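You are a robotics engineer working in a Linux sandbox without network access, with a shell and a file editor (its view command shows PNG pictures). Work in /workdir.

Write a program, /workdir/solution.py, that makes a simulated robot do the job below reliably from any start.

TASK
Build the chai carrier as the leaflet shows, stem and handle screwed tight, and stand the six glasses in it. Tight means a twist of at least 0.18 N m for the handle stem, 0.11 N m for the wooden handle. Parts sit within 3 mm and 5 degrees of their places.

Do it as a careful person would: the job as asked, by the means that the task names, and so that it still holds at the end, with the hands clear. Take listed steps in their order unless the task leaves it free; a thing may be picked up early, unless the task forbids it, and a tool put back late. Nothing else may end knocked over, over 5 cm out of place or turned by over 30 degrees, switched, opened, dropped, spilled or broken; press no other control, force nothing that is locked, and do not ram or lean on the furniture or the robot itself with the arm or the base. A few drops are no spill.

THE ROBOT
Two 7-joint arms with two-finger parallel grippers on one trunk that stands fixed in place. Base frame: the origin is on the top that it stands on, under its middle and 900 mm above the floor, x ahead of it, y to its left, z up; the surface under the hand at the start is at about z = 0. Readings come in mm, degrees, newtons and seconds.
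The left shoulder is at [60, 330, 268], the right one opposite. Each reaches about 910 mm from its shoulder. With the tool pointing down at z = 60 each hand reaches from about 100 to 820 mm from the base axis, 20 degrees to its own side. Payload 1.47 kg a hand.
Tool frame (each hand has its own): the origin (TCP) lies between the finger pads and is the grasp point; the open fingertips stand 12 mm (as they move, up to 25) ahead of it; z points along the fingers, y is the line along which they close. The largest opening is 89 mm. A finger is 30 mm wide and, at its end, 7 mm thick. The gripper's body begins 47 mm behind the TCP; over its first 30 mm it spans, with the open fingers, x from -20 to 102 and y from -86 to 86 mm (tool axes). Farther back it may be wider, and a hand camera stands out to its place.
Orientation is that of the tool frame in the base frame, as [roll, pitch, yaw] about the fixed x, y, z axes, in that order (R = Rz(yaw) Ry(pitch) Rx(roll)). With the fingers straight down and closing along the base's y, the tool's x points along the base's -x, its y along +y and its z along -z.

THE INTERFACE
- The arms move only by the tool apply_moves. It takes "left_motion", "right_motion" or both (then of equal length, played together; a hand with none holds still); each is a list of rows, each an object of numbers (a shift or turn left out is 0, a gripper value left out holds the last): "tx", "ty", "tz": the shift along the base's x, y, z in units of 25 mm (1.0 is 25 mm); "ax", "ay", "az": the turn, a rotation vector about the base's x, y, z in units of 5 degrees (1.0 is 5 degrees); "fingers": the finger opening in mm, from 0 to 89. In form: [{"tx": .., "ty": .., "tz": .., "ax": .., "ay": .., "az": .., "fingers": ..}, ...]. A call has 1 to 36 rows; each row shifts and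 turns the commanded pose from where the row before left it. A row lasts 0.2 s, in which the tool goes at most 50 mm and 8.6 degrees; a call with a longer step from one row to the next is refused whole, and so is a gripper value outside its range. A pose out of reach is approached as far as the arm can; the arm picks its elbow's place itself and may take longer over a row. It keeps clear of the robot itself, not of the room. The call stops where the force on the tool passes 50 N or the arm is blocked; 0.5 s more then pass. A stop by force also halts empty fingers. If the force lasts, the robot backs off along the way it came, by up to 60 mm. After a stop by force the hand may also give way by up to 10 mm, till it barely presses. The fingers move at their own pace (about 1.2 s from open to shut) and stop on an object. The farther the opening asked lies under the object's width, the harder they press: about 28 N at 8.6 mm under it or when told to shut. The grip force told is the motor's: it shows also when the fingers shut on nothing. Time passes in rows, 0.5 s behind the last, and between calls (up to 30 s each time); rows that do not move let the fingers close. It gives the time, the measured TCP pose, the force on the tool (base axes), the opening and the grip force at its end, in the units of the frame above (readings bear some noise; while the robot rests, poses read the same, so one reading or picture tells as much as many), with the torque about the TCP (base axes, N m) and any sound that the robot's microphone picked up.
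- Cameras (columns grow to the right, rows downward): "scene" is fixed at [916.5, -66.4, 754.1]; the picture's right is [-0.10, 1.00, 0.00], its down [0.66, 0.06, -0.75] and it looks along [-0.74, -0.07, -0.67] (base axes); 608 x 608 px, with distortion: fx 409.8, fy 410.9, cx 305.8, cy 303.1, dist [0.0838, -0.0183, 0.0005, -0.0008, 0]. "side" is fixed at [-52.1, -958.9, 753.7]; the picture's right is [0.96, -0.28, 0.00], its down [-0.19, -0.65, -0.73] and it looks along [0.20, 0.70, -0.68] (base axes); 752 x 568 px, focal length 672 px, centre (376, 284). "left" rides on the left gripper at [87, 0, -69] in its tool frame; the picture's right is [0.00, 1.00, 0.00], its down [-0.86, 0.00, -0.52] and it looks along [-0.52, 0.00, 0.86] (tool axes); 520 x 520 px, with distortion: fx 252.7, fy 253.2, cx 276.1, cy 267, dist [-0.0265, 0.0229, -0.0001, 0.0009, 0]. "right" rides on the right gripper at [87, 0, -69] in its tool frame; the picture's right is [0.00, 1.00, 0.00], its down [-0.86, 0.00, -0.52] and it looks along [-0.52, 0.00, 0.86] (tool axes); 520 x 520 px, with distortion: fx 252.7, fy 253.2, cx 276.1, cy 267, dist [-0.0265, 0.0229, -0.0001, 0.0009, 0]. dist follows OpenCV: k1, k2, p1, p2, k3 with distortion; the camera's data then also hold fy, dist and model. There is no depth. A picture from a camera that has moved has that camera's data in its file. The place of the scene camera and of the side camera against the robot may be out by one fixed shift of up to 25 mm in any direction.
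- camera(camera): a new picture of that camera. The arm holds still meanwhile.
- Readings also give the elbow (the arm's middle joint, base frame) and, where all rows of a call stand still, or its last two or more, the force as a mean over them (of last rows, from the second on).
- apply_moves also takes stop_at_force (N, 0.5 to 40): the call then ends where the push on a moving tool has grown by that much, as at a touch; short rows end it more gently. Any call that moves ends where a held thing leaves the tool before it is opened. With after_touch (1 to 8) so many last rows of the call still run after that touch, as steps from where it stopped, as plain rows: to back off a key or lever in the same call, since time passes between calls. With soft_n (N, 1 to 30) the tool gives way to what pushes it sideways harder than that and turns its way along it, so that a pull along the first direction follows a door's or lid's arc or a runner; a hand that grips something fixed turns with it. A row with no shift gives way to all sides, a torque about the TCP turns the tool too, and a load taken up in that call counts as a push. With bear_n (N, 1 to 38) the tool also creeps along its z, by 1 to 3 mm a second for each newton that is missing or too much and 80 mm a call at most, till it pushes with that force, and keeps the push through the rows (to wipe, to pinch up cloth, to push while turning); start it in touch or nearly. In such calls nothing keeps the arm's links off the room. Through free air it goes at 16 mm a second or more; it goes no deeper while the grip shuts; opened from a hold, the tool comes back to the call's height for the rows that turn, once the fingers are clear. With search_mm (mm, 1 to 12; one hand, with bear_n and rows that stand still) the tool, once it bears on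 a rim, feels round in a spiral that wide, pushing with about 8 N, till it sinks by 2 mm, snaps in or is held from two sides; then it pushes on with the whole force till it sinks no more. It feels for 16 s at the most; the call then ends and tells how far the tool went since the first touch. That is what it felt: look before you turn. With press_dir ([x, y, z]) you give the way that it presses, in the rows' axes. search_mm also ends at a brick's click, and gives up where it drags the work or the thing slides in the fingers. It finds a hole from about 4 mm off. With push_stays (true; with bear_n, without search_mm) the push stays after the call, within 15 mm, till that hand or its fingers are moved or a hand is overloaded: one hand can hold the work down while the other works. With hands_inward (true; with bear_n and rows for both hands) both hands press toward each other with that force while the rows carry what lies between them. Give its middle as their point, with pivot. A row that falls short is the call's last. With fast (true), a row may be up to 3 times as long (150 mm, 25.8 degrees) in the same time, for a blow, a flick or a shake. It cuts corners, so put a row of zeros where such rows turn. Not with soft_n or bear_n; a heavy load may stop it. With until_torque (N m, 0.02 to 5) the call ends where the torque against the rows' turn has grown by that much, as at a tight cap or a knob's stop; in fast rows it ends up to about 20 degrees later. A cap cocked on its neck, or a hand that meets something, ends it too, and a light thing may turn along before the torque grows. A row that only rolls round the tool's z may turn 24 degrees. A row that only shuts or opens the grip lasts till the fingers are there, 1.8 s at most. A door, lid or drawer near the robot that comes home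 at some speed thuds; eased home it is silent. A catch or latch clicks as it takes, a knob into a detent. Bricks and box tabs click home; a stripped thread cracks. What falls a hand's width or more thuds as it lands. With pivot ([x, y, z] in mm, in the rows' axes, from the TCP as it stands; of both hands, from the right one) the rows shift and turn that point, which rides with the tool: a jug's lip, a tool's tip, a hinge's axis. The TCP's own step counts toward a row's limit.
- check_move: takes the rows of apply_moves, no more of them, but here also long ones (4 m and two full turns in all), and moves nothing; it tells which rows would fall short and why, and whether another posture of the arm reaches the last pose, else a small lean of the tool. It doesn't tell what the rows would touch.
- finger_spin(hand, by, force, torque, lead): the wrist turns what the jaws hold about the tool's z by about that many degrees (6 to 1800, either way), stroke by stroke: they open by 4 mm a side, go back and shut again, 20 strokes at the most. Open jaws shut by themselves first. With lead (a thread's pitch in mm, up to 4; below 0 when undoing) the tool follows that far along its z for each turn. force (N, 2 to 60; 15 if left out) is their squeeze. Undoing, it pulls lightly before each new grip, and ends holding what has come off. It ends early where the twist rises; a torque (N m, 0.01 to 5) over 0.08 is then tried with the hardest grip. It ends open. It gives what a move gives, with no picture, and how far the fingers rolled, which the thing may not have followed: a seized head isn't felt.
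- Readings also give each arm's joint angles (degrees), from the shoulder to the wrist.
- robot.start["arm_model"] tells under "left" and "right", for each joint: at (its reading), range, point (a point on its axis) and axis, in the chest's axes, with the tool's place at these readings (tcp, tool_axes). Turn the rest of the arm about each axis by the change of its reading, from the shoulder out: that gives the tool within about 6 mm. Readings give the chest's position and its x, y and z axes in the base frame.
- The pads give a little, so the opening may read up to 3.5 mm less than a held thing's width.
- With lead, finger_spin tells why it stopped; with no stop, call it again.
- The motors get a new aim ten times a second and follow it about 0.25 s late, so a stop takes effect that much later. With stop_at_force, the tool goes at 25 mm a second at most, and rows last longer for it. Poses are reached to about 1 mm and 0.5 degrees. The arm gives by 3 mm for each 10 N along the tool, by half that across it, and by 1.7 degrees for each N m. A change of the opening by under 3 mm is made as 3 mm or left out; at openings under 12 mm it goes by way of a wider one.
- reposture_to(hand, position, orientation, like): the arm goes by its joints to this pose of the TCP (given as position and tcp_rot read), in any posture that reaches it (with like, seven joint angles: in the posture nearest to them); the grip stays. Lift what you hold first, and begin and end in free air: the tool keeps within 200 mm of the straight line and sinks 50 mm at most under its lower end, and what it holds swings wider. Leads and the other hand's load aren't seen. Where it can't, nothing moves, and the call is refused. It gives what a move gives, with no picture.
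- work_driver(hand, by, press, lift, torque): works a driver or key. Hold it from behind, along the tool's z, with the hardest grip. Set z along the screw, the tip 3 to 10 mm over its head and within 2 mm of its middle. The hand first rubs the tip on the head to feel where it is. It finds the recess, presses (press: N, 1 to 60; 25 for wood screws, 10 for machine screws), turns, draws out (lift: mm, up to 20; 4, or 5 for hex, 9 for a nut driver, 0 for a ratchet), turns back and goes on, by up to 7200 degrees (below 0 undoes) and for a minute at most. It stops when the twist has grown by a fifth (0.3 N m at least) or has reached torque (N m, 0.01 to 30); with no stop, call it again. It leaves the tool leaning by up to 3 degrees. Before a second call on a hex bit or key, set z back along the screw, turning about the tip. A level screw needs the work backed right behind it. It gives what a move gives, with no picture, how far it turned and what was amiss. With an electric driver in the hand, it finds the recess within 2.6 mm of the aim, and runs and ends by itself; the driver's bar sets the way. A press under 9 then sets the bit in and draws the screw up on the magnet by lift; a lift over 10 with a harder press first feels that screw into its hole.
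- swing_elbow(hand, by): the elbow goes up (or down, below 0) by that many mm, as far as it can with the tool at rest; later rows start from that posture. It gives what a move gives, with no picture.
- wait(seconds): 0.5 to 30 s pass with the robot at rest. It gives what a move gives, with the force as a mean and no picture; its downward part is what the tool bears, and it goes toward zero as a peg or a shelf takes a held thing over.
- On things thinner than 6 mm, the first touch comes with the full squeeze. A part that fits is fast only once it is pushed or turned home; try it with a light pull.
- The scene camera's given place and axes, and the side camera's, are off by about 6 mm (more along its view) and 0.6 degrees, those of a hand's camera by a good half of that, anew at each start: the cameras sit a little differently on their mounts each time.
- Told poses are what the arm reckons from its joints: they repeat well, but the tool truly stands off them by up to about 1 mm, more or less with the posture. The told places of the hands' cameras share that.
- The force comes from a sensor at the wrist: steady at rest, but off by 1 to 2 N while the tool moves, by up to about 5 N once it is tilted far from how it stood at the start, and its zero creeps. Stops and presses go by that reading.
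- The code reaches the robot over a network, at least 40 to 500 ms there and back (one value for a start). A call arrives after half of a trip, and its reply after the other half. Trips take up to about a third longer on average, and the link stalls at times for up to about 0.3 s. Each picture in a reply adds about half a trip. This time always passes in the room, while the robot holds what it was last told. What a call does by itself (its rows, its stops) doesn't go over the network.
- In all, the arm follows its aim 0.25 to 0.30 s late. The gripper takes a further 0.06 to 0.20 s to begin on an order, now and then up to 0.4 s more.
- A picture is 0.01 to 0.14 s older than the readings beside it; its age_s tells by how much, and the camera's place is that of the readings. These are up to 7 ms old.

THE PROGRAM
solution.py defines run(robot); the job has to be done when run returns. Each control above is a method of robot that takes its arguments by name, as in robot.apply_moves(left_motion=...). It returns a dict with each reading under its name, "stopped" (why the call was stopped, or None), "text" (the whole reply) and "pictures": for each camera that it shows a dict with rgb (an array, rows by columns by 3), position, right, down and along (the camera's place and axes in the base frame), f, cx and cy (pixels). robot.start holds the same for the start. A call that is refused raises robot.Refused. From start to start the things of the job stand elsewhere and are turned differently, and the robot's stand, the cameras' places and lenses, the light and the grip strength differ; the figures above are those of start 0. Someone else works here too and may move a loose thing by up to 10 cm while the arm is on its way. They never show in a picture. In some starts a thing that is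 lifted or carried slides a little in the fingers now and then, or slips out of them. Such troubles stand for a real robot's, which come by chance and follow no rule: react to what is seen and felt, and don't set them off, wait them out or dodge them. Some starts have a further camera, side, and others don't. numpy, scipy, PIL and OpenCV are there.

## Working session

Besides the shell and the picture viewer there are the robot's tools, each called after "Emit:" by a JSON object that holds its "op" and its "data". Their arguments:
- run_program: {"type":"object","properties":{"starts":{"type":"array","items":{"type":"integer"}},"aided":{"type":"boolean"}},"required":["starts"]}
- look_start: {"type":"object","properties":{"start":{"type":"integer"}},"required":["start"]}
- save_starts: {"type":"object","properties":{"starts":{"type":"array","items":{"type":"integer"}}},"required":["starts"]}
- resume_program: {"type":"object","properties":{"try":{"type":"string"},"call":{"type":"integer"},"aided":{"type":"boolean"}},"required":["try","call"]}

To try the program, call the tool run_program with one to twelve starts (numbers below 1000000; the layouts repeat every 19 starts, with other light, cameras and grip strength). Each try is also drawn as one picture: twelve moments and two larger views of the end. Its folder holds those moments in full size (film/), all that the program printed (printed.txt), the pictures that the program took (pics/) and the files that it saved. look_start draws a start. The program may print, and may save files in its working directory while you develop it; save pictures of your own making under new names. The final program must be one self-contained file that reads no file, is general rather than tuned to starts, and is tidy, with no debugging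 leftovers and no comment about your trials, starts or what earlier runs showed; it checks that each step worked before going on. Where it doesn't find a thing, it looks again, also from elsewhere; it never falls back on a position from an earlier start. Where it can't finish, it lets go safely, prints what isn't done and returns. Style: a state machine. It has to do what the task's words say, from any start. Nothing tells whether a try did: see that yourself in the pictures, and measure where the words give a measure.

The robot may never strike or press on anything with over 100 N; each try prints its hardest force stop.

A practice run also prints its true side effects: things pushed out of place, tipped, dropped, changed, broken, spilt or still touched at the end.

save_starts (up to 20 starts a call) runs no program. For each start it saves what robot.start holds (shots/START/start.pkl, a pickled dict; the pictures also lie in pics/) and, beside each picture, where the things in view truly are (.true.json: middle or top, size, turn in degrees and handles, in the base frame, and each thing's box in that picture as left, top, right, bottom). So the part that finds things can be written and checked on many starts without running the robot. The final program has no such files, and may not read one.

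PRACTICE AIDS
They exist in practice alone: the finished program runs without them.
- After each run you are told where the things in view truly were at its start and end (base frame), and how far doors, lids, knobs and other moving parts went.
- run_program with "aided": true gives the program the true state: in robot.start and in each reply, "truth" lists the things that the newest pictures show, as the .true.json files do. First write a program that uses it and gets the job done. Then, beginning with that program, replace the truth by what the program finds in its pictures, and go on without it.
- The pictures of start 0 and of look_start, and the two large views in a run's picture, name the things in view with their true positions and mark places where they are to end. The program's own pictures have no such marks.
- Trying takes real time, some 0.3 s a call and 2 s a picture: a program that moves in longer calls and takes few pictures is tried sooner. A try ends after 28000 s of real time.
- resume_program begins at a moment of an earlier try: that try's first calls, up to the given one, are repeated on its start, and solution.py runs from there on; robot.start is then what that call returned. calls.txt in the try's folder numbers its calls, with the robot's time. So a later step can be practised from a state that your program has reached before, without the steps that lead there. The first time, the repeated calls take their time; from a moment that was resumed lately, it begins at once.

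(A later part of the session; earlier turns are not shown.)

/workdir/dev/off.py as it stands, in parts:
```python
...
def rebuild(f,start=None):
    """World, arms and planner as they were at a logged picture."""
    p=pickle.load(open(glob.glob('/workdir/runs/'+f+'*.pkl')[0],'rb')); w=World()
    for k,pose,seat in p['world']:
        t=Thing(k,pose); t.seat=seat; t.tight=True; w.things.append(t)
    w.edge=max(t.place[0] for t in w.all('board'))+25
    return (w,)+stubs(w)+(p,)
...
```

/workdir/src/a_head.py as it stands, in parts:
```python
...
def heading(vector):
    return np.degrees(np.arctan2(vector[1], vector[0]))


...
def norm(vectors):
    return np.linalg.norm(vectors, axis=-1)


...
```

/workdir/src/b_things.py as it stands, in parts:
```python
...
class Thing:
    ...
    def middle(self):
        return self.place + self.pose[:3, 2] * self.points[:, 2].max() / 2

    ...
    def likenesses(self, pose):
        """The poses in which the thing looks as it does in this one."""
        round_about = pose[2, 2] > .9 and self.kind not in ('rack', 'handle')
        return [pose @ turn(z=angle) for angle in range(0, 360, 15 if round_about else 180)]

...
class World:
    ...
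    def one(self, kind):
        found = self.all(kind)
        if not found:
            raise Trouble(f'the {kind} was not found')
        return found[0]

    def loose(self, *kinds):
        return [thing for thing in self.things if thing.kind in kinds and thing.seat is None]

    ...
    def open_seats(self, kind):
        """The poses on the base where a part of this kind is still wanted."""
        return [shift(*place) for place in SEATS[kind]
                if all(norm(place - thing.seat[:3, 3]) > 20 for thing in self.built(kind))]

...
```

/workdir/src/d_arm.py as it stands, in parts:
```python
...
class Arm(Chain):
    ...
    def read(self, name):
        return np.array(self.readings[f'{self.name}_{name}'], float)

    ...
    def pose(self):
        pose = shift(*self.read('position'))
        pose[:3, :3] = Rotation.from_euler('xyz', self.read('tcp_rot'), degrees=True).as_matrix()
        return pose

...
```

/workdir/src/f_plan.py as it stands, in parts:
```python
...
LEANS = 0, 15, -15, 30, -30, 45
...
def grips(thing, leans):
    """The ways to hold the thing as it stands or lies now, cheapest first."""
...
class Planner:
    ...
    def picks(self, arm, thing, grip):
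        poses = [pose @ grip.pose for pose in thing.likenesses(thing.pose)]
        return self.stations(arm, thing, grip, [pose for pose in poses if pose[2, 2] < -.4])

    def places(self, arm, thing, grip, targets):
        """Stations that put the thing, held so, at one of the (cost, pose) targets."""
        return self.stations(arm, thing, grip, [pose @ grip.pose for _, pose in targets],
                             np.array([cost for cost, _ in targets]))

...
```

```bash
cd /workdir; cat > dev/c6.py <<'EOF'
exec(open('/workdir/dev/off.py').read())
w,arms,pl,p=rebuild('034_start123/p021'); b=w.one('base'); print(w.edge,[ (t.kind,t.middle.round()) for t in w.things if t.kind in('glass','stem','pillar','rack')])
part=min(w.loose('pillar'),key=lambda t:norm(t.middle-(428,-461,36)))
T=[(0,b.pose@pose) for s in w.open_seats('pillar') for pose in part.likenesses(s)]
for g in grips(part,LEANS):
    for a in arms:
        pk=pl.picks(a,part,g); st=pl.places(a,part,g,T)
        print(g.cost,np.round(g.pose[0,2],2),a.name,len(pk),pk and round(pk[0].cost),len(st),[(round(s.cost),s.pose[:2,3].round(),round(heading(-s.pose[:,0]))) for s in st[:3]])
EOF
python dev/c6.py | cut -c1-250; grep "grasp pillar" runs/034_start123/log.txt
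```

```text
453.4859276845732 [('rack', array([ 220., -543.,   23.])), ('stem', array([245., 180.,  45.])), ('pillar', array([ 428., -501.,   36.])), ('pillar', array([ 428., -278.,   36.])), ('pillar', array([ 428., -461.,   36.])), ('pillar', array([ 380., -14
0 0.0 right 15 17 0 []
0 0.0 left 0 [] 0 []
15 -0.26 right 16 19 0 []
15 -0.26 left 0 [] 0 []
15 0.26 right 14 17 2 [(32, array([ 205., -356.]), 169), (32, array([ 205., -356.]), -176)]
15 0.26 left 0 [] 0 []
30 -0.5 right 11 22 22 [(25, array([ 205., -356.]), -56), (25, array([ 205., -356.]), 34), (25, array([ 205., -356.]), 49)]
30 -0.5 left 0 [] 0 []
30 0.5 right 11 23 20 [(12, array([ 205., -356.]), 169), (13, array([ 205., -356.]), -176), (14, array([ 205., -356.]), 154)]
30 0.5 left 0 [] 3 [(131, array([ 158., -220.]), -116), (133, array([ 158., -220.]), -131), (135, array([ 158., -220.]), -101)]
45 -0.71 right 7 24 17 [(22, array([ 205., -356.]), -71), (23, array([ 205., -356.]), 49), (23, array([ 158., -220.]), 109)]
45 -0.71 left 0 [] 0 []
 129.9 grasp pillar[ 428. -381.   36.] plan(28,right,g0)
 164.2 grasp pillar[ 428. -421.   36.] plan(27,right,g0)
 196.4 grasp pillar[ 428. -461.   36.] plan(63,right,g15)
 267.2 grasp pillar[ 427. -460.   36.] plan(66,right,g15)
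 305.2 grasp pillar[ 428. -500.   36.] plan(63,right,g30)
```

```bash
cd /workdir && ls && wc -l src/*.py && cat src/a_head.py src/b_things.py
```

```text
build.sh
dev
pics
runs
shots
solution.py
src
start0
tools_truth.py
   72 src/a_head.py
  164 src/b_things.py
   98 src/c_body.py
  271 src/d_arm.py
  205 src/e_view.py
  184 src/f_plan.py
  187 src/g_eyes.py
  251 src/h_hands.py
  216 src/i_job.py
 1648 total
"""Builds the chai carrier: pillars, rack, stem, six glasses, wooden handle.

Lengths are in mm, angles in degrees, poses are 4 x 4 matrices in the base frame.
"""
from collections import namedtuple
from contextlib import suppress

import cv2
import numpy as np
from scipy.ndimage import gaussian_filter, map_coordinates
from scipy.sparse.csgraph import dijkstra
from scipy.spatial.transform import Rotation

UP = np.array([0., 0., 1.])


class Trouble(Exception):
    """A step did not work out; the state machine looks again and goes on."""


class Refusal(Trouble):
    """A move could not be begun."""


# ---------------------------------------------------------------- poses

def shift(x=0., y=0., z=0.):
    pose = np.eye(4)
    pose[:3, 3] = x, y, z
    return pose


def turn(x=0., y=0., z=0.):
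    """The pose of a rotation vector."""
    pose = np.eye(4)
    pose[:3, :3] = Rotation.from_rotvec([x, y, z], degrees=True).as_matrix()
    return pose


def tool(yaw, lean=0.):
    """Fingers down; a positive lean raises the camera's side of the hand."""
    return turn(z=yaw) @ turn(y=lean + 180)


def inverse(pose):
    return np.linalg.inv(pose)


def apply(pose, points):
    """Maps points by one pose, or by each pose of a stack."""
    return points @ np.swapaxes(pose[..., :3, :3], -1, -2) + pose[..., None, :3, 3]


def heading(vector):
    return np.degrees(np.arctan2(vector[1], vector[0]))


def roll_pitch_yaw(pose):
    yaw = heading(pose[:, 0])
    rest = turn(z=-yaw) @ pose
    return np.array([heading((rest[1, 1], -rest[1, 2])), heading((rest[0, 0], -rest[2, 0])), yaw])


def norm(vectors):
    return np.linalg.norm(vectors, axis=-1)


def circle(count):
    angles = np.arange(count) * 2 * np.pi / count
    return np.c_[np.cos(angles), np.sin(angles), np.zeros(count)]


# ---------------------------------------------------------------- the things

# A piece is a rectangle round the z axis, widened by a radius that changes with the height above the thing's foot.
Piece = namedtuple('Piece', 'heights radii material length width', defaults=(None, 0, 0))
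SHAPES = {
    'base': [Piece((0, 16), (0, 0), 'teak', 130, 84), Piece((16, 78), (4, 4), 'brass')],
    'rack': [Piece((0, 6), (0, 0), 'pine', 130, 84)],
    'deck': [Piece((56, 62), (0, 0), 'pine', 130, 84)],  # the rack on its pillars, measured from the base's foot
    'pillar': [Piece((10, 50), (7, 7), 'brass'), Piece((50, 60), (4, 4), 'brass'), Piece((0, 10), (4, 4), 'brass')],
    'stem': [Piece((0, 4), (13.5, 13.5), 'brass'), Piece((4, 58), (8.5, 8.5), 'brass'),
             Piece((58, 78), (12, 12), 'brass'), Piece((78, 90), (3.5, 3.5), 'brass')],
    'handle': [Piece((14, 15.6, 19.5, 26.5, 30.4, 32), (.5, 4, 5.5, 5.5, 4, .5), 'teak', 4.5, 34),
               Piece((0, 14), (12, 12), 'brass')],
    'glass': [Piece((0, 85), (20, 29), 'glass')],
    'brim': [Piece((48, 85), (25, 29), 'veil')],  # what shows of a glass above the rack
    'rest': [Piece((0, 20), (0, 0), length=50, width=98)],
    'board': [Piece((0, 16), (0, 0), length=32, width=25)],
    'zone': [Piece((0, 100), (75, 75))],
    'column': [Piece((0, 14), (63, 63)), Piece((14, 270), (46, 46))],
    'mast': [Piece((0, 70), (46, 46)), Piece((70, 112), (0, 0), length=62, width=26), Piece((112, 800), (22, 22))],
}
PLATES = 'base', 'rack', 'deck'
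CORNERS = np.array([(x, y, 16.) for x in (-118, 118) for y in (-72, 72)])
PADS = np.array([(x, y, 16.) for x in (0, -78, 78) for y in (-44, 44)])
# Where the feet of the parts belong on the base, in the leaflet's order.
SEATS = {'pillar': CORNERS - 10 * UP, 'rack': [56 * UP], 'stem': [62 * UP], 'glass': PADS, 'handle': [140 * UP]}
TWISTS = {'stem': .18, 'handle': .11}  # N m that count as tight
BOARD = 16  # the top of the board that the pillars and the handle come on
# For a thing on its side: how high its middle lies, where that is on its axis, and how far the axis dips.
LYING = {'pillar': (7, 30, 0), 'stem': (12.8, 45, 1.2), 'glass': (24.4, 42.5, -6), 'handle': (10.8, 23, 3)}


def lying(kind, place, direction):
    """The pose of a thing that lies with its middle over the place, its axis this way and its x axis upward."""
    height, middle, dip = LYING[kind]
    return shift(place[0], place[1], height) @ turn(z=direction + 180) @ turn(y=-90 - dip) @ shift(z=-middle)


def rims(piece, count=24):
    """Points round a piece at each of its heights."""
    ring = circle(count)
    corners = np.clip(ring * (1.5 + 2 * max(piece.radii)), -1, 1) * (piece.length, piece.width, 0)
    return np.concatenate([corners + radius * ring + height * UP for height, radius in zip(piece.heights, piece.radii)])


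class Thing:
    def __init__(self, kind, pose, pads=PADS):
        self.kind, self.pose, self.pieces = kind, pose, SHAPES[kind]
        self.pads = pads  # for a plate: where pads or open holes show on it
        self.points = np.concatenate([rims(piece) for piece in self.pieces])
        self.seat = None  # its pose on the base, once it is built in
        self.turned, self.tight = 0., False  # for the parts that are screwed on

    @property
    def place(self):
        return self.pose[:3, 3]

    @property
    def middle(self):
        return self.place + self.pose[:3, 2] * self.points[:, 2].max() / 2

    @property
    def upright(self):
        return self.pose[2, 2] > .9

    def likenesses(self, pose):
        """The poses in which the thing looks as it does in this one."""
        round_about = pose[2, 2] > .9 and self.kind not in ('rack', 'handle')
        return [pose @ turn(z=angle) for angle in range(0, 360, 15 if round_about else 180)]

    def distance(self, points):
        """How far each point lies outside the thing."""
        x, y, z = np.moveaxis((points - self.place) @ self.pose[:3, :3], -1, 0)
        nearest = np.inf
        for heights, radii, _, length, width in self.pieces:
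            flat = box_distance(abs(x) - length, abs(y) - width) - np.interp(z, heights, radii)
            nearest = np.minimum(nearest, box_distance(flat, np.maximum(heights[0] - z, z - heights[-1])))
        return nearest


def box_distance(a, b):
    return np.hypot(np.maximum(a, 0), np.maximum(b, 0)) + np.minimum(np.maximum(a, b), 0)


class World:
    """What is known of the table: the things on it, and how far out it is free."""

    AMPLE = 50
    OVER_ALL = 340  # a TCP height that clears all that stands on the table

    def __init__(self):
        self.things = []
        self.edge = 400.

    def all(self, kind):
        return [thing for thing in self.things if thing.kind == kind]

    def one(self, kind):
        found = self.all(kind)
        if not found:
            raise Trouble(f'the {kind} was not found')
        return found[0]

    def loose(self, *kinds):
        return [thing for thing in self.things if thing.kind in kinds and thing.seat is None]

    def built(self, kind):
        return [thing for thing in self.all(kind) if thing.seat is not None]

    def open_seats(self, kind):
        """The poses on the base where a part of this kind is still wanted."""
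        return [shift(*place) for place in SEATS[kind]
                if all(norm(place - thing.seat[:3, 3]) > 20 for thing in self.built(kind))]

    def due(self):
        """The kind of part that the leaflet asks for next, if any."""
        for kind in SEATS:
            if self.open_seats(kind) or kind in TWISTS and not self.one(kind).tight:
                return kind
        return None

    def carrier(self):
        return [thing for thing in self.things if thing.kind == 'base' or thing.seat is not None]

    def top(self):
        """The plate of the carrier that shows from above."""
        return Thing('deck' if self.built('rack') else 'base', self.one('base').pose,
                     [seat[:3, 3] for seat in self.open_seats('glass')])

    def move(self, thing, pose):
        thing.pose = pose
        if thing.kind == 'base':
            for part in self.things:
                if part.seat is not None:
                    part.pose = pose @ part.seat

    def ground(self, places):
        """Places on the table, raised onto the board where that stands."""
        inside = np.any([board.distance(places + UP) < 0 for board in self.all('board')], 0)
        return places + BOARD * UP * inside[..., None]

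    def beyond(self, poses):
        """How far poses lie out among the other things, where only a part that has rolled away can be."""
        return np.maximum(poses[..., 0, 3] - self.edge, 0)

    def room(self, centres, radii, ignore=()):
        """The least gap between each set of balls and the things."""
        gaps = np.full(centres.shape[:-1], 2. * self.AMPLE)
        low = centres[..., 2] - radii < 200 + self.AMPLE
        points, nearest = centres[low], gaps[low]
        for thing in self.things:
            if thing not in ignore:
                near = norm(points - thing.place) < norm(thing.points).max() + 2 * self.AMPLE
                nearest[near] = np.minimum(nearest[near], thing.distance(points[near]))
        gaps[low] = nearest
        return np.minimum((gaps - radii).min(-1), self.AMPLE)

    def margin(self, centres, radii):
        """The least gap to the part of the table behind the parts, where the leaflet and other things stand."""
        x, z = centres[..., 0], centres[..., 2]
        gaps = np.minimum(box_distance(self.edge + 45 - x, z - 290), box_distance(self.edge + 20 - x, z - 45))
        return np.minimum((gaps - radii).min(-1), self.AMPLE)
```

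```bash
cd /workdir && cat src/c_body.py src/d_arm.py
```

```text
# ---------------------------------------------------------------- the robot's body

def fingertip(opening):
    """How far the fingertips stand ahead of the TCP."""
    return np.sqrt(55 ** 2 - (opening / 2 - 9) ** 2) - 30


def hand_balls(opening):
    """Balls (x, y, z, radius) that fill the gripper, in the tool frame."""
    tip, half = fingertip(opening), opening / 2
    balls = [(0, y, -67, 23) for y in (-31, 0, 31)] + [(0, y, -105, 33) for y in (-18, 18)]
    balls += [(0, 0, -140, 42), (0, 0, -180, 42), (0, 42, -172, 14), (-42, 0, -96, 19), (58, 0, -105, 14),
              (90, 0, -78, 23)]
    for side in (-1, 1):
        balls += [(0, side * (half + 15), tip - 50, 16), (0, side * (half + 30), tip - 70, 18)]
        balls += [(x * (15.5 - r), side * (half + r), tip - back, r)
                  for back, r in ((4, 4), (17, 4.5), (31, 5.5)) for x in (-1, 0, 1)]
    return np.array(balls, float)


class Chain:
    """Kinematics and bulk of one arm, for stacks of postures."""

    def __init__(self, model, chest):
        self.rest = np.array(model['at'], float)
        self.low, self.high = np.array(model['range'], float).T
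        self.points = np.array(model['point'], float) + chest
        self.axes = np.array(model['axis'], float) / norm(model['axis'])[:, None]
        self.tcp = shift(*(np.array(model['tcp']) + chest))
        self.tcp[:3, :3] = Rotation.from_matrix(np.transpose(model['tool_axes'])).as_matrix()
        self.shoulder, self.side = self.points[0], np.sign(self.axes[0, 2])
        self.twists = np.zeros((7, 4, 4))
        self.twists[:, :3, :3] = [np.cross(np.eye(3), axis) for axis in self.axes]
        self.twists[:, :3, 3] = np.cross(self.points, self.axes)
        _, across2, upper, across4, fore, across6, along = self.axes * self.side
        shoulder, elbow, wrist, flange = self.points[[1, 3, 5, 6]]
        balls = [(0, shoulder - 15 * across2, 52), (0, shoulder - 15 * across2 - 60 * UP, 50),
                 (1, shoulder + 68 * across2, 47), (1, shoulder + 68 * across2 + 80 * upper, 45),
                 (1, shoulder + 30 * across2 + 130 * upper, 45), (1, shoulder + 175 * upper, 46),
                 (2, shoulder + 235 * upper, 46), (2, elbow + 30 * across4, 47), (3, elbow - 55 * across4, 45),
                 (3, wrist - 275 * fore - 25 * across4, 45), (3, wrist - 210 * fore, 44),
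                 (4, wrist - 150 * fore, 42), (4, wrist - 95 * fore - 35 * across6, 38),
                 (4, wrist - 50 * fore - 55 * across6, 34), (4, wrist - 55 * across6, 35),
                 (5, wrist, 42), (5, flange - 100 * along, 43), (5, flange - 60 * along, 42)]
        self.links, self.centres, self.radii = (np.array(column) for column in zip(*balls))

    def frames(self, postures):
        angles = np.radians(postures - self.rest)[..., None, None]
        frames = np.eye(4) + np.sin(angles) * self.twists + (1 - np.cos(angles)) * (self.twists @ self.twists)
        for joint in range(1, 7):
            frames[:, joint] = frames[:, joint - 1] @ frames[:, joint]
        return frames

    def poses(self, postures):
        return self.frames(postures)[:, 6] @ self.tcp

    def balls(self, postures):
        return apply(self.frames(postures)[:, self.links], self.centres[:, None])[:, :, 0]

    def solve(self, poses, postures, rounds=30):
        """The postures next to the given ones that reach the poses, and which of them do."""
        low, high, held = self.low + 4, self.high - 4, np.zeros(postures.shape, bool)
        low[6], high[6] = -180, 180
        for _ in range(rounds):
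            frames = self.frames(postures)
            now = frames[:, 6] @ self.tcp
            spin = Rotation.from_matrix(poses[:, :3, :3] @ now[:, :3, :3].swapaxes(1, 2)).as_rotvec()
            miss = np.c_[(poses - now)[:, :3, 3] / 300, spin]
            axes = (frames[..., :3, :3] @ self.axes[..., None])[..., 0]
            levers = now[:, None, :3, 3] - apply(frames, self.points[:, None])[:, :, 0]
            gain = np.concatenate([np.cross(axes, levers) / 300, axes], 2)
            gain[held] *= .2
            step = gain @ np.linalg.solve(gain.swapaxes(1, 2) @ gain + 1e-3 * np.eye(6), miss[..., None])
            step = np.degrees(step[..., 0]) * np.where(held, .2, 1)
            postures = postures + step / np.maximum(1, abs(step).max(1, keepdims=True) / 25)
            postures[:, 6] = (postures[:, 6] + 180) % 360 - 180
            postures, held = np.clip(postures, low, high), (postures < low + 1) | (postures > high - 1)
        return postures, (norm(miss) < .002) & (abs(postures[:, 6]) < self.high[6] - 5)

    def seeds(self, poses):
        """First guesses for each pose: the elbow up or swung out, the wrist plain or turned."""
        shapes = [(0, 0, 0, 120, 0, 60, 0), (35, 0, -45, 130, -30, 60, 0), (-35, 0, 45, 130, 30, 60, 0),
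                  (0, -10, 0, 150, 70, 70, 0), (0, -10, 0, 150, -70, 70, 0)]
        seeds = np.tile(np.array(shapes, float), (len(poses), 1, 1))
        wrists = poses[:, :3, 3] - 247 * poses[:, :3, 2] - self.shoulder
        seeds[..., 0] += self.side * heading(wrists.T)[:, None]
        tools = self.poses(seeds.reshape(-1, 7)).reshape(len(poses), -1, 4, 4)
        seeds[..., 6] = np.sign(self.axes[6] @ self.tcp[:3, 2]) * heading((inverse(tools) @ poses[:, None])[..., 0].T).T
        return seeds

    def strain(self, postures):
        """The cost of a posture: twisted, near a joint's end, or near a singularity."""
        room = np.minimum(postures - self.low, self.high - postures)
        return (abs(postures) @ [.02, 0, .1, 0, .08, 0, .01] + np.maximum(0, 16 - room).sum(1)
                + np.maximum(0, 22 - postures[:, 5]) + np.maximum(0, 45 - postures[:, 3])
                + 2 * np.maximum(0, postures[:, 0] - 115))


# ---------------------------------------------------------------- moving an arm

Station = namedtuple('Station', 'cost pose hover posture')
Station.__doc__ = 'A tool pose that is reached straight down from a hover pose, held in this posture.'


class Arm(Chain):
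    PARK = np.array([-88., -30, 0, 125, 0, 85, 0])
    TRAVEL_GAPS = 25, 10, 4  # kept between stations, in the order of clearance()

    def __init__(self, robot, name, readings, world):
        super().__init__(robot.start['arm_model'][name], np.array(robot.start['chest position']))
        self.robot, self.name, self.readings, self.world = robot, name, readings, world
        self.aim = self.pose  # the commanded pose, which is steadier than the measured one
        self.load = self.grip = None
        self.hold = np.eye(4)  # the load's pose in the tool frame
        self.mount = np.eye(4)  # how the camera sits against its told place
        self.other = None
        self.barred = []  # postures that the hand did not get to or down from
        self.random = np.random.default_rng(0)
        self.trunk = [Thing('mast', shift())]
        self.trunk += [Thing('column', shift(self.shoulder[0], side * self.shoulder[1])) for side in (-1, 1)]

    def read(self, name):
        return np.array(self.readings[f'{self.name}_{name}'], float)

    @property
    def pose(self):
        pose = shift(*self.read('position'))
        pose[:3, :3] = Rotation.from_euler('xyz', self.read('tcp_rot'), degrees=True).as_matrix()
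        return pose

    @property
    def posture(self):
        return self.read('joint angles')

    @property
    def opening(self):
        return float(self.read('gripper_width'))

    @property
    def torque(self):
        return self.read('torque')

    @property
    def push(self):
        """The upward force on the tool."""
        return self.read('wrist_force')[2]

    def holds(self):
        """Whether the fingers are still on the load."""
        return abs(self.opening - self.grip.width) < 5

    # Planning

    def bulk(self, opening, load=None, hold=None):
        """The balls of the hand and of what it holds."""
        balls = hand_balls(opening)
        if load is None:
            return balls
        return np.r_[balls, np.c_[apply(hold, load.points), np.zeros(len(load.points))]]

    def clearance(self, postures, bulk, ignore, partner=PARK):
        """For each posture the gaps to the things and the table, to the far clutter, and to the robot itself.

        The last is what is left over after the distances that the robot insists on. Partner is the other arm's posture.
        """
        own, moving = self.balls(postures), self.links >= 4
        centres = np.concatenate([own[:, moving], apply(self.poses(postures), bulk[:, :3])], 1)
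        radii = np.r_[self.radii[moving], bulk[:, 3]]
        room = np.minimum(self.world.room(centres, radii, ignore), (centres[..., 2] - radii).min(1))
        body = [(part.distance(centres) - radii - (38 if part.kind == 'column' else 14) * (radii > 0)).min(1) - 1
                for part in self.trunk]
        inner, fore, outer = self.links <= 1, (self.links == 3) | (self.links == 4), self.links >= 2
        keep = np.r_[np.where(self.links[moving] == 4, 36, 20), np.full(len(bulk), 20)]
        body.append(ball_gap(centres, radii + keep, own[:, inner], self.radii[inner]))
        hand = np.r_[np.zeros(moving.sum(), bool), bulk[:, 2] > -145]
        body.append(ball_gap(centres[:, hand], radii[hand] + 14, own[:, fore], self.radii[fore]))
        other, other_hand = self.other, hand_balls(self.other.opening)
        others = np.concatenate([other.balls(partner[None]), apply(other.poses(partner[None]), other_hand[:, :3])], 1)
        body.append(ball_gap(np.concatenate([centres, own[:, outer]], 1), np.r_[radii, self.radii[outer]] + 48,
                             others, np.r_[other.radii, other_hand[:, 3]]))
        return np.c_[room, self.world.margin(centres, radii), np.min(body, 0)]

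    def berth(self, thing):
        """The shift that takes a thing well off the arms' columns before it is lifted past them."""
        ways = np.concatenate([apply(thing.pose, thing.points) - column.place for column in self.trunk[1:]])[:, :2]
        way = ways[norm(ways).argmin()]
        return shift(*way * max(0, 92 / norm(way) - 1))

    def stations(self, poses, costs, bulk, ignore, height):
        """The stations for those poses that can be reached from the hover height, cheapest first."""
        poses, shares = np.array(poses), np.array([0, .06, .15, .27, .4, .6, .8, 1])
        lines, beyond = np.repeat(poses[:, None], len(shares), 1), self.world.beyond(poses)
        lines[..., 2, 3] += np.outer(np.maximum(np.where(beyond, World.OVER_ALL, height) - poses[:, 2, 3], 0), shares)
        hand = bulk[bulk[:, 3] > 0]
        centres, radii = apply(lines, hand[:, :3]), 1.15 * hand[:, 3]
        room = self.world.room(centres, radii, ignore).min(1)
        margin = self.world.margin(centres, radii).min(1) + beyond
        costs = costs + 120 / (2 + np.maximum(room, 0)) + .5 * np.maximum(0, 20 - margin) + 2 * np.maximum(0, -margin)
        index = np.flatnonzero((room > 1) & (margin > -25) & ((centres[:, 0, :, 2] - radii).min(1) > .5))
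        if not len(index):
            return []
        seeds = self.seeds(poses[index])
        index = np.repeat(index, seeds.shape[1])
        postures, extra = seeds.reshape(-1, 7), np.zeros(len(index))
        for level in (0, 2, 4, 5, 6, 7):
            before = postures
            postures, good = self.solve(lines[index, level], before, 6 if level else 30)
            if level:
                good &= abs(postures - before).max(1) < 30
            index, postures, extra = index[good], postures[good], extra[good]
            if not len(index):
                return []
            _, margin, body = self.clearance(postures, bulk, ignore).T
            wrist = self.world.room(self.balls(postures), self.radii, ignore)
            extra = np.maximum(extra, self.strain(postures) + np.maximum(0, 12 - body) + 8 * np.maximum(0, -body))
            good = (body > -12) & (wrist > 10) & (margin + beyond[index] > -25)
            index, postures, extra = index[good], postures[good], extra[good]
            if not len(index):
                return []
        total = costs[index] + extra + .01 * abs(postures - self.posture).sum(1)
        for posture in self.barred:
            total += 150 * (abs(postures - posture).max(1) < 12)
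        best = {}
        for row in np.argsort(total):
            best.setdefault(index[row], Station(total[row], poses[index[row]], lines[index[row], -1], postures[row]))
        return list(best.values())

    def route(self, goal, detour):
        """Postures that lead to the goal by straight, clear joint moves."""
        bulk, ignore = self.bulk(self.opening, self.load, self.hold), [self.load]
        ends = np.array([self.posture, goal])
        least = np.minimum(self.TRAVEL_GAPS, self.clearance(ends, bulk, ignore, self.other.posture).min(0) - 2)

        def clear(postures):
            return (self.clearance(postures, bulk, ignore, self.other.posture) > least).all(1)

        tucked = np.array([(swing, *shape, roll) for swing in np.linspace(*ends[:, 0], 3) for roll in ends[:, 6]
                           for shape in ((-30, 0, 125, 0, 85), (-60, 0, 150, 0, 90), (-10, 0, 100, 0, 90))])
        mix = self.random.dirichlet((.6, .6, .5), 200)
        mix = mix[:, :2] @ ends + mix[:, 2:] * self.random.choice(tucked, 200)
        mix += self.random.normal(size=mix.shape) * self.random.random((200, 1)) * (25, 15, 15, 20, 25, 25, 50)
        mix = np.clip(mix, self.low + 8, self.high - 8)
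        tucked, mix = tucked[clear(tucked)], mix[clear(mix)]
        nodes = np.r_[ends, tucked, mix]
        spans = norm((nodes[:, None] - nodes) * (1, 1, 1, 1, .6, .6, .25))
        lengths = spans + 15 + 50 * (np.arange(len(nodes)) >= len(nodes) - len(mix))
        lengths[:2, :2] *= not detour
        passed = set()
        for _ in range(400):
            lead = dijkstra(lengths, indices=1, return_predecessors=True)[1]
            path = [0]
            while lead[path[-1]] >= 0:
                path.append(lead[path[-1]])
            if len(path) == 1:
                break
            for a, b in zip(path, path[1:]):
                if (a, b) not in passed and not all(clear(np.linspace(nodes[a], nodes[b], count)).all()
                                                    for count in (9, 8 + int(spans[a, b] / 2))):
                    lengths[a, b] = lengths[b, a] = 0
                    break
                passed.add((a, b))
            else:
                return nodes[path]
        raise Refusal(f'no free way for the {self.name} arm')

    def roll_room(self, sense):
        """How far the tool can roll from here: clockwise from above, or against it for a negative sense."""
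        posture, bulk = self.posture[None], self.bulk(44)
        for angle in range(0, 360, 15):
            after, good = self.solve((self.aim @ turn(z=sense * (angle + 15)))[None], posture, 4)
            room, _, body = self.clearance(after, bulk, self.world.carrier())[0]
            if not good[0] or abs(after - posture).max() > 30 or room < 10 or body < -4:
                return angle
            posture = after
        return 360

    # Acting

    def call(self, control, **arguments):
        """Calls a control of the robot; returns why it stopped early, if it did."""
        try:
            reply = getattr(self.robot, control)(**arguments)
        except self.robot.Refused as refusal:
            raise Refusal(f'{control} was refused: {refusal}')
        self.readings.update(reply)
        return reply['stopped']

    def park(self):
        if abs(self.PARK - self.posture).max() > 10:
            self.travel(self.PARK)

    def travel(self, goal, pose=None):
        """Goes through free air to a posture, by another way if the robot refuses one."""
        for refusals in range(5):
            path = self.route(goal, detour=refusals > 0)
            steps = np.concatenate([np.linspace(a, b, 2 + int(abs(b - a)[:7 if self.load else 6].max() / 70))[1:]
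                                    for a, b in zip(path, path[1:])])
            poses = self.poses(steps)
            if pose is not None:
                poses[-1] = pose
            try:
                for posture, aim in zip(steps, poses):
                    self.reposture(posture, aim)
                return
            except Refusal:
                continue
        raise Refusal(f'the robot refuses every way for the {self.name} arm')

    def reposture(self, posture, pose):
        stopped = self.call('reposture_to', hand=self.name, position=pose[:3, 3].tolist(),
                            orientation=roll_pitch_yaw(pose).tolist(), like=posture.tolist())
        self.aim = self.pose if stopped else pose
        if stopped:
            raise Trouble(stopped)

    def rows(self, steps, pace, twist):
        """Rows through the steps, which are poses or finger openings, at so many mm and degrees a row."""
        rows, last = [], self.aim
        for step in steps:
            if np.isscalar(step):
                rows.append({'fingers': float(step)})
                continue
            spin = Rotation.from_matrix(step[:3, :3] @ last[:3, :3].T).as_rotvec(degrees=True)
            way = (step - last)[:3, 3]
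            count = 1 + int(max(norm(way) / pace, norm(spin) / twist) - .01)
            values = np.r_[way / 25, spin / 5] / count
            rows += [dict(zip(('tx', 'ty', 'tz', 'ax', 'ay', 'az'), values.tolist()))] * count
            last = step
        return rows, last

    def reaches(self, pose):
        reply = self.robot.check_move(**{f'{self.name}_motion': self.rows([pose], 30, 8)[0]})
        return 'fall short' not in reply['text']

    def glide(self, *steps, pace=30, twist=8, **options):
        """Moves the tool along straight lines; returns why it stopped early, if it did."""
        rows, goal = self.rows(steps, pace, twist)
        if self.world.beyond(goal):
            options = options or {'stop_at_force': 5}
        for first in range(0, len(rows), 36):
            stopped = self.call('apply_moves', **{f'{self.name}_motion': rows[first:first + 36]}, **options)
            if stopped:
                break
        astray = norm((self.pose - goal)[:3, 3]) > 6
        self.aim = self.pose if stopped or astray else goal
        return stopped or ('the arm fell short' if astray else None)

    def move(self, *steps, **options):
        stopped = self.glide(*steps, **options)
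        if stopped:
            raise Trouble(stopped)

    def rise(self, height, **options):
        """Goes straight up to at least this height, and out from among the other things."""
        height = World.OVER_ALL if self.world.beyond(self.aim) else height
        if height > self.aim[2, 3]:
            self.move(shift(z=height - self.aim[2, 3]) @ self.aim, **options)


def rolled(pose, angle, lead=0.):
    """Poses that roll a tool clockwise from above, sinking by the lead for each full turn."""
    return [pose @ turn(z=part) @ shift(z=lead * part / 360) for part in np.linspace(0, angle, 4)[1:]]


def ball_gap(centres, radii, others, other_radii):
    squares = (centres ** 2).sum(-1)[:, :, None] + (others ** 2).sum(-1)[:, None] - 2 * centres @ others.swapaxes(1, 2)
    return (np.sqrt(np.maximum(squares, 0)) - radii[:, None] - other_radii).min((1, 2))
```

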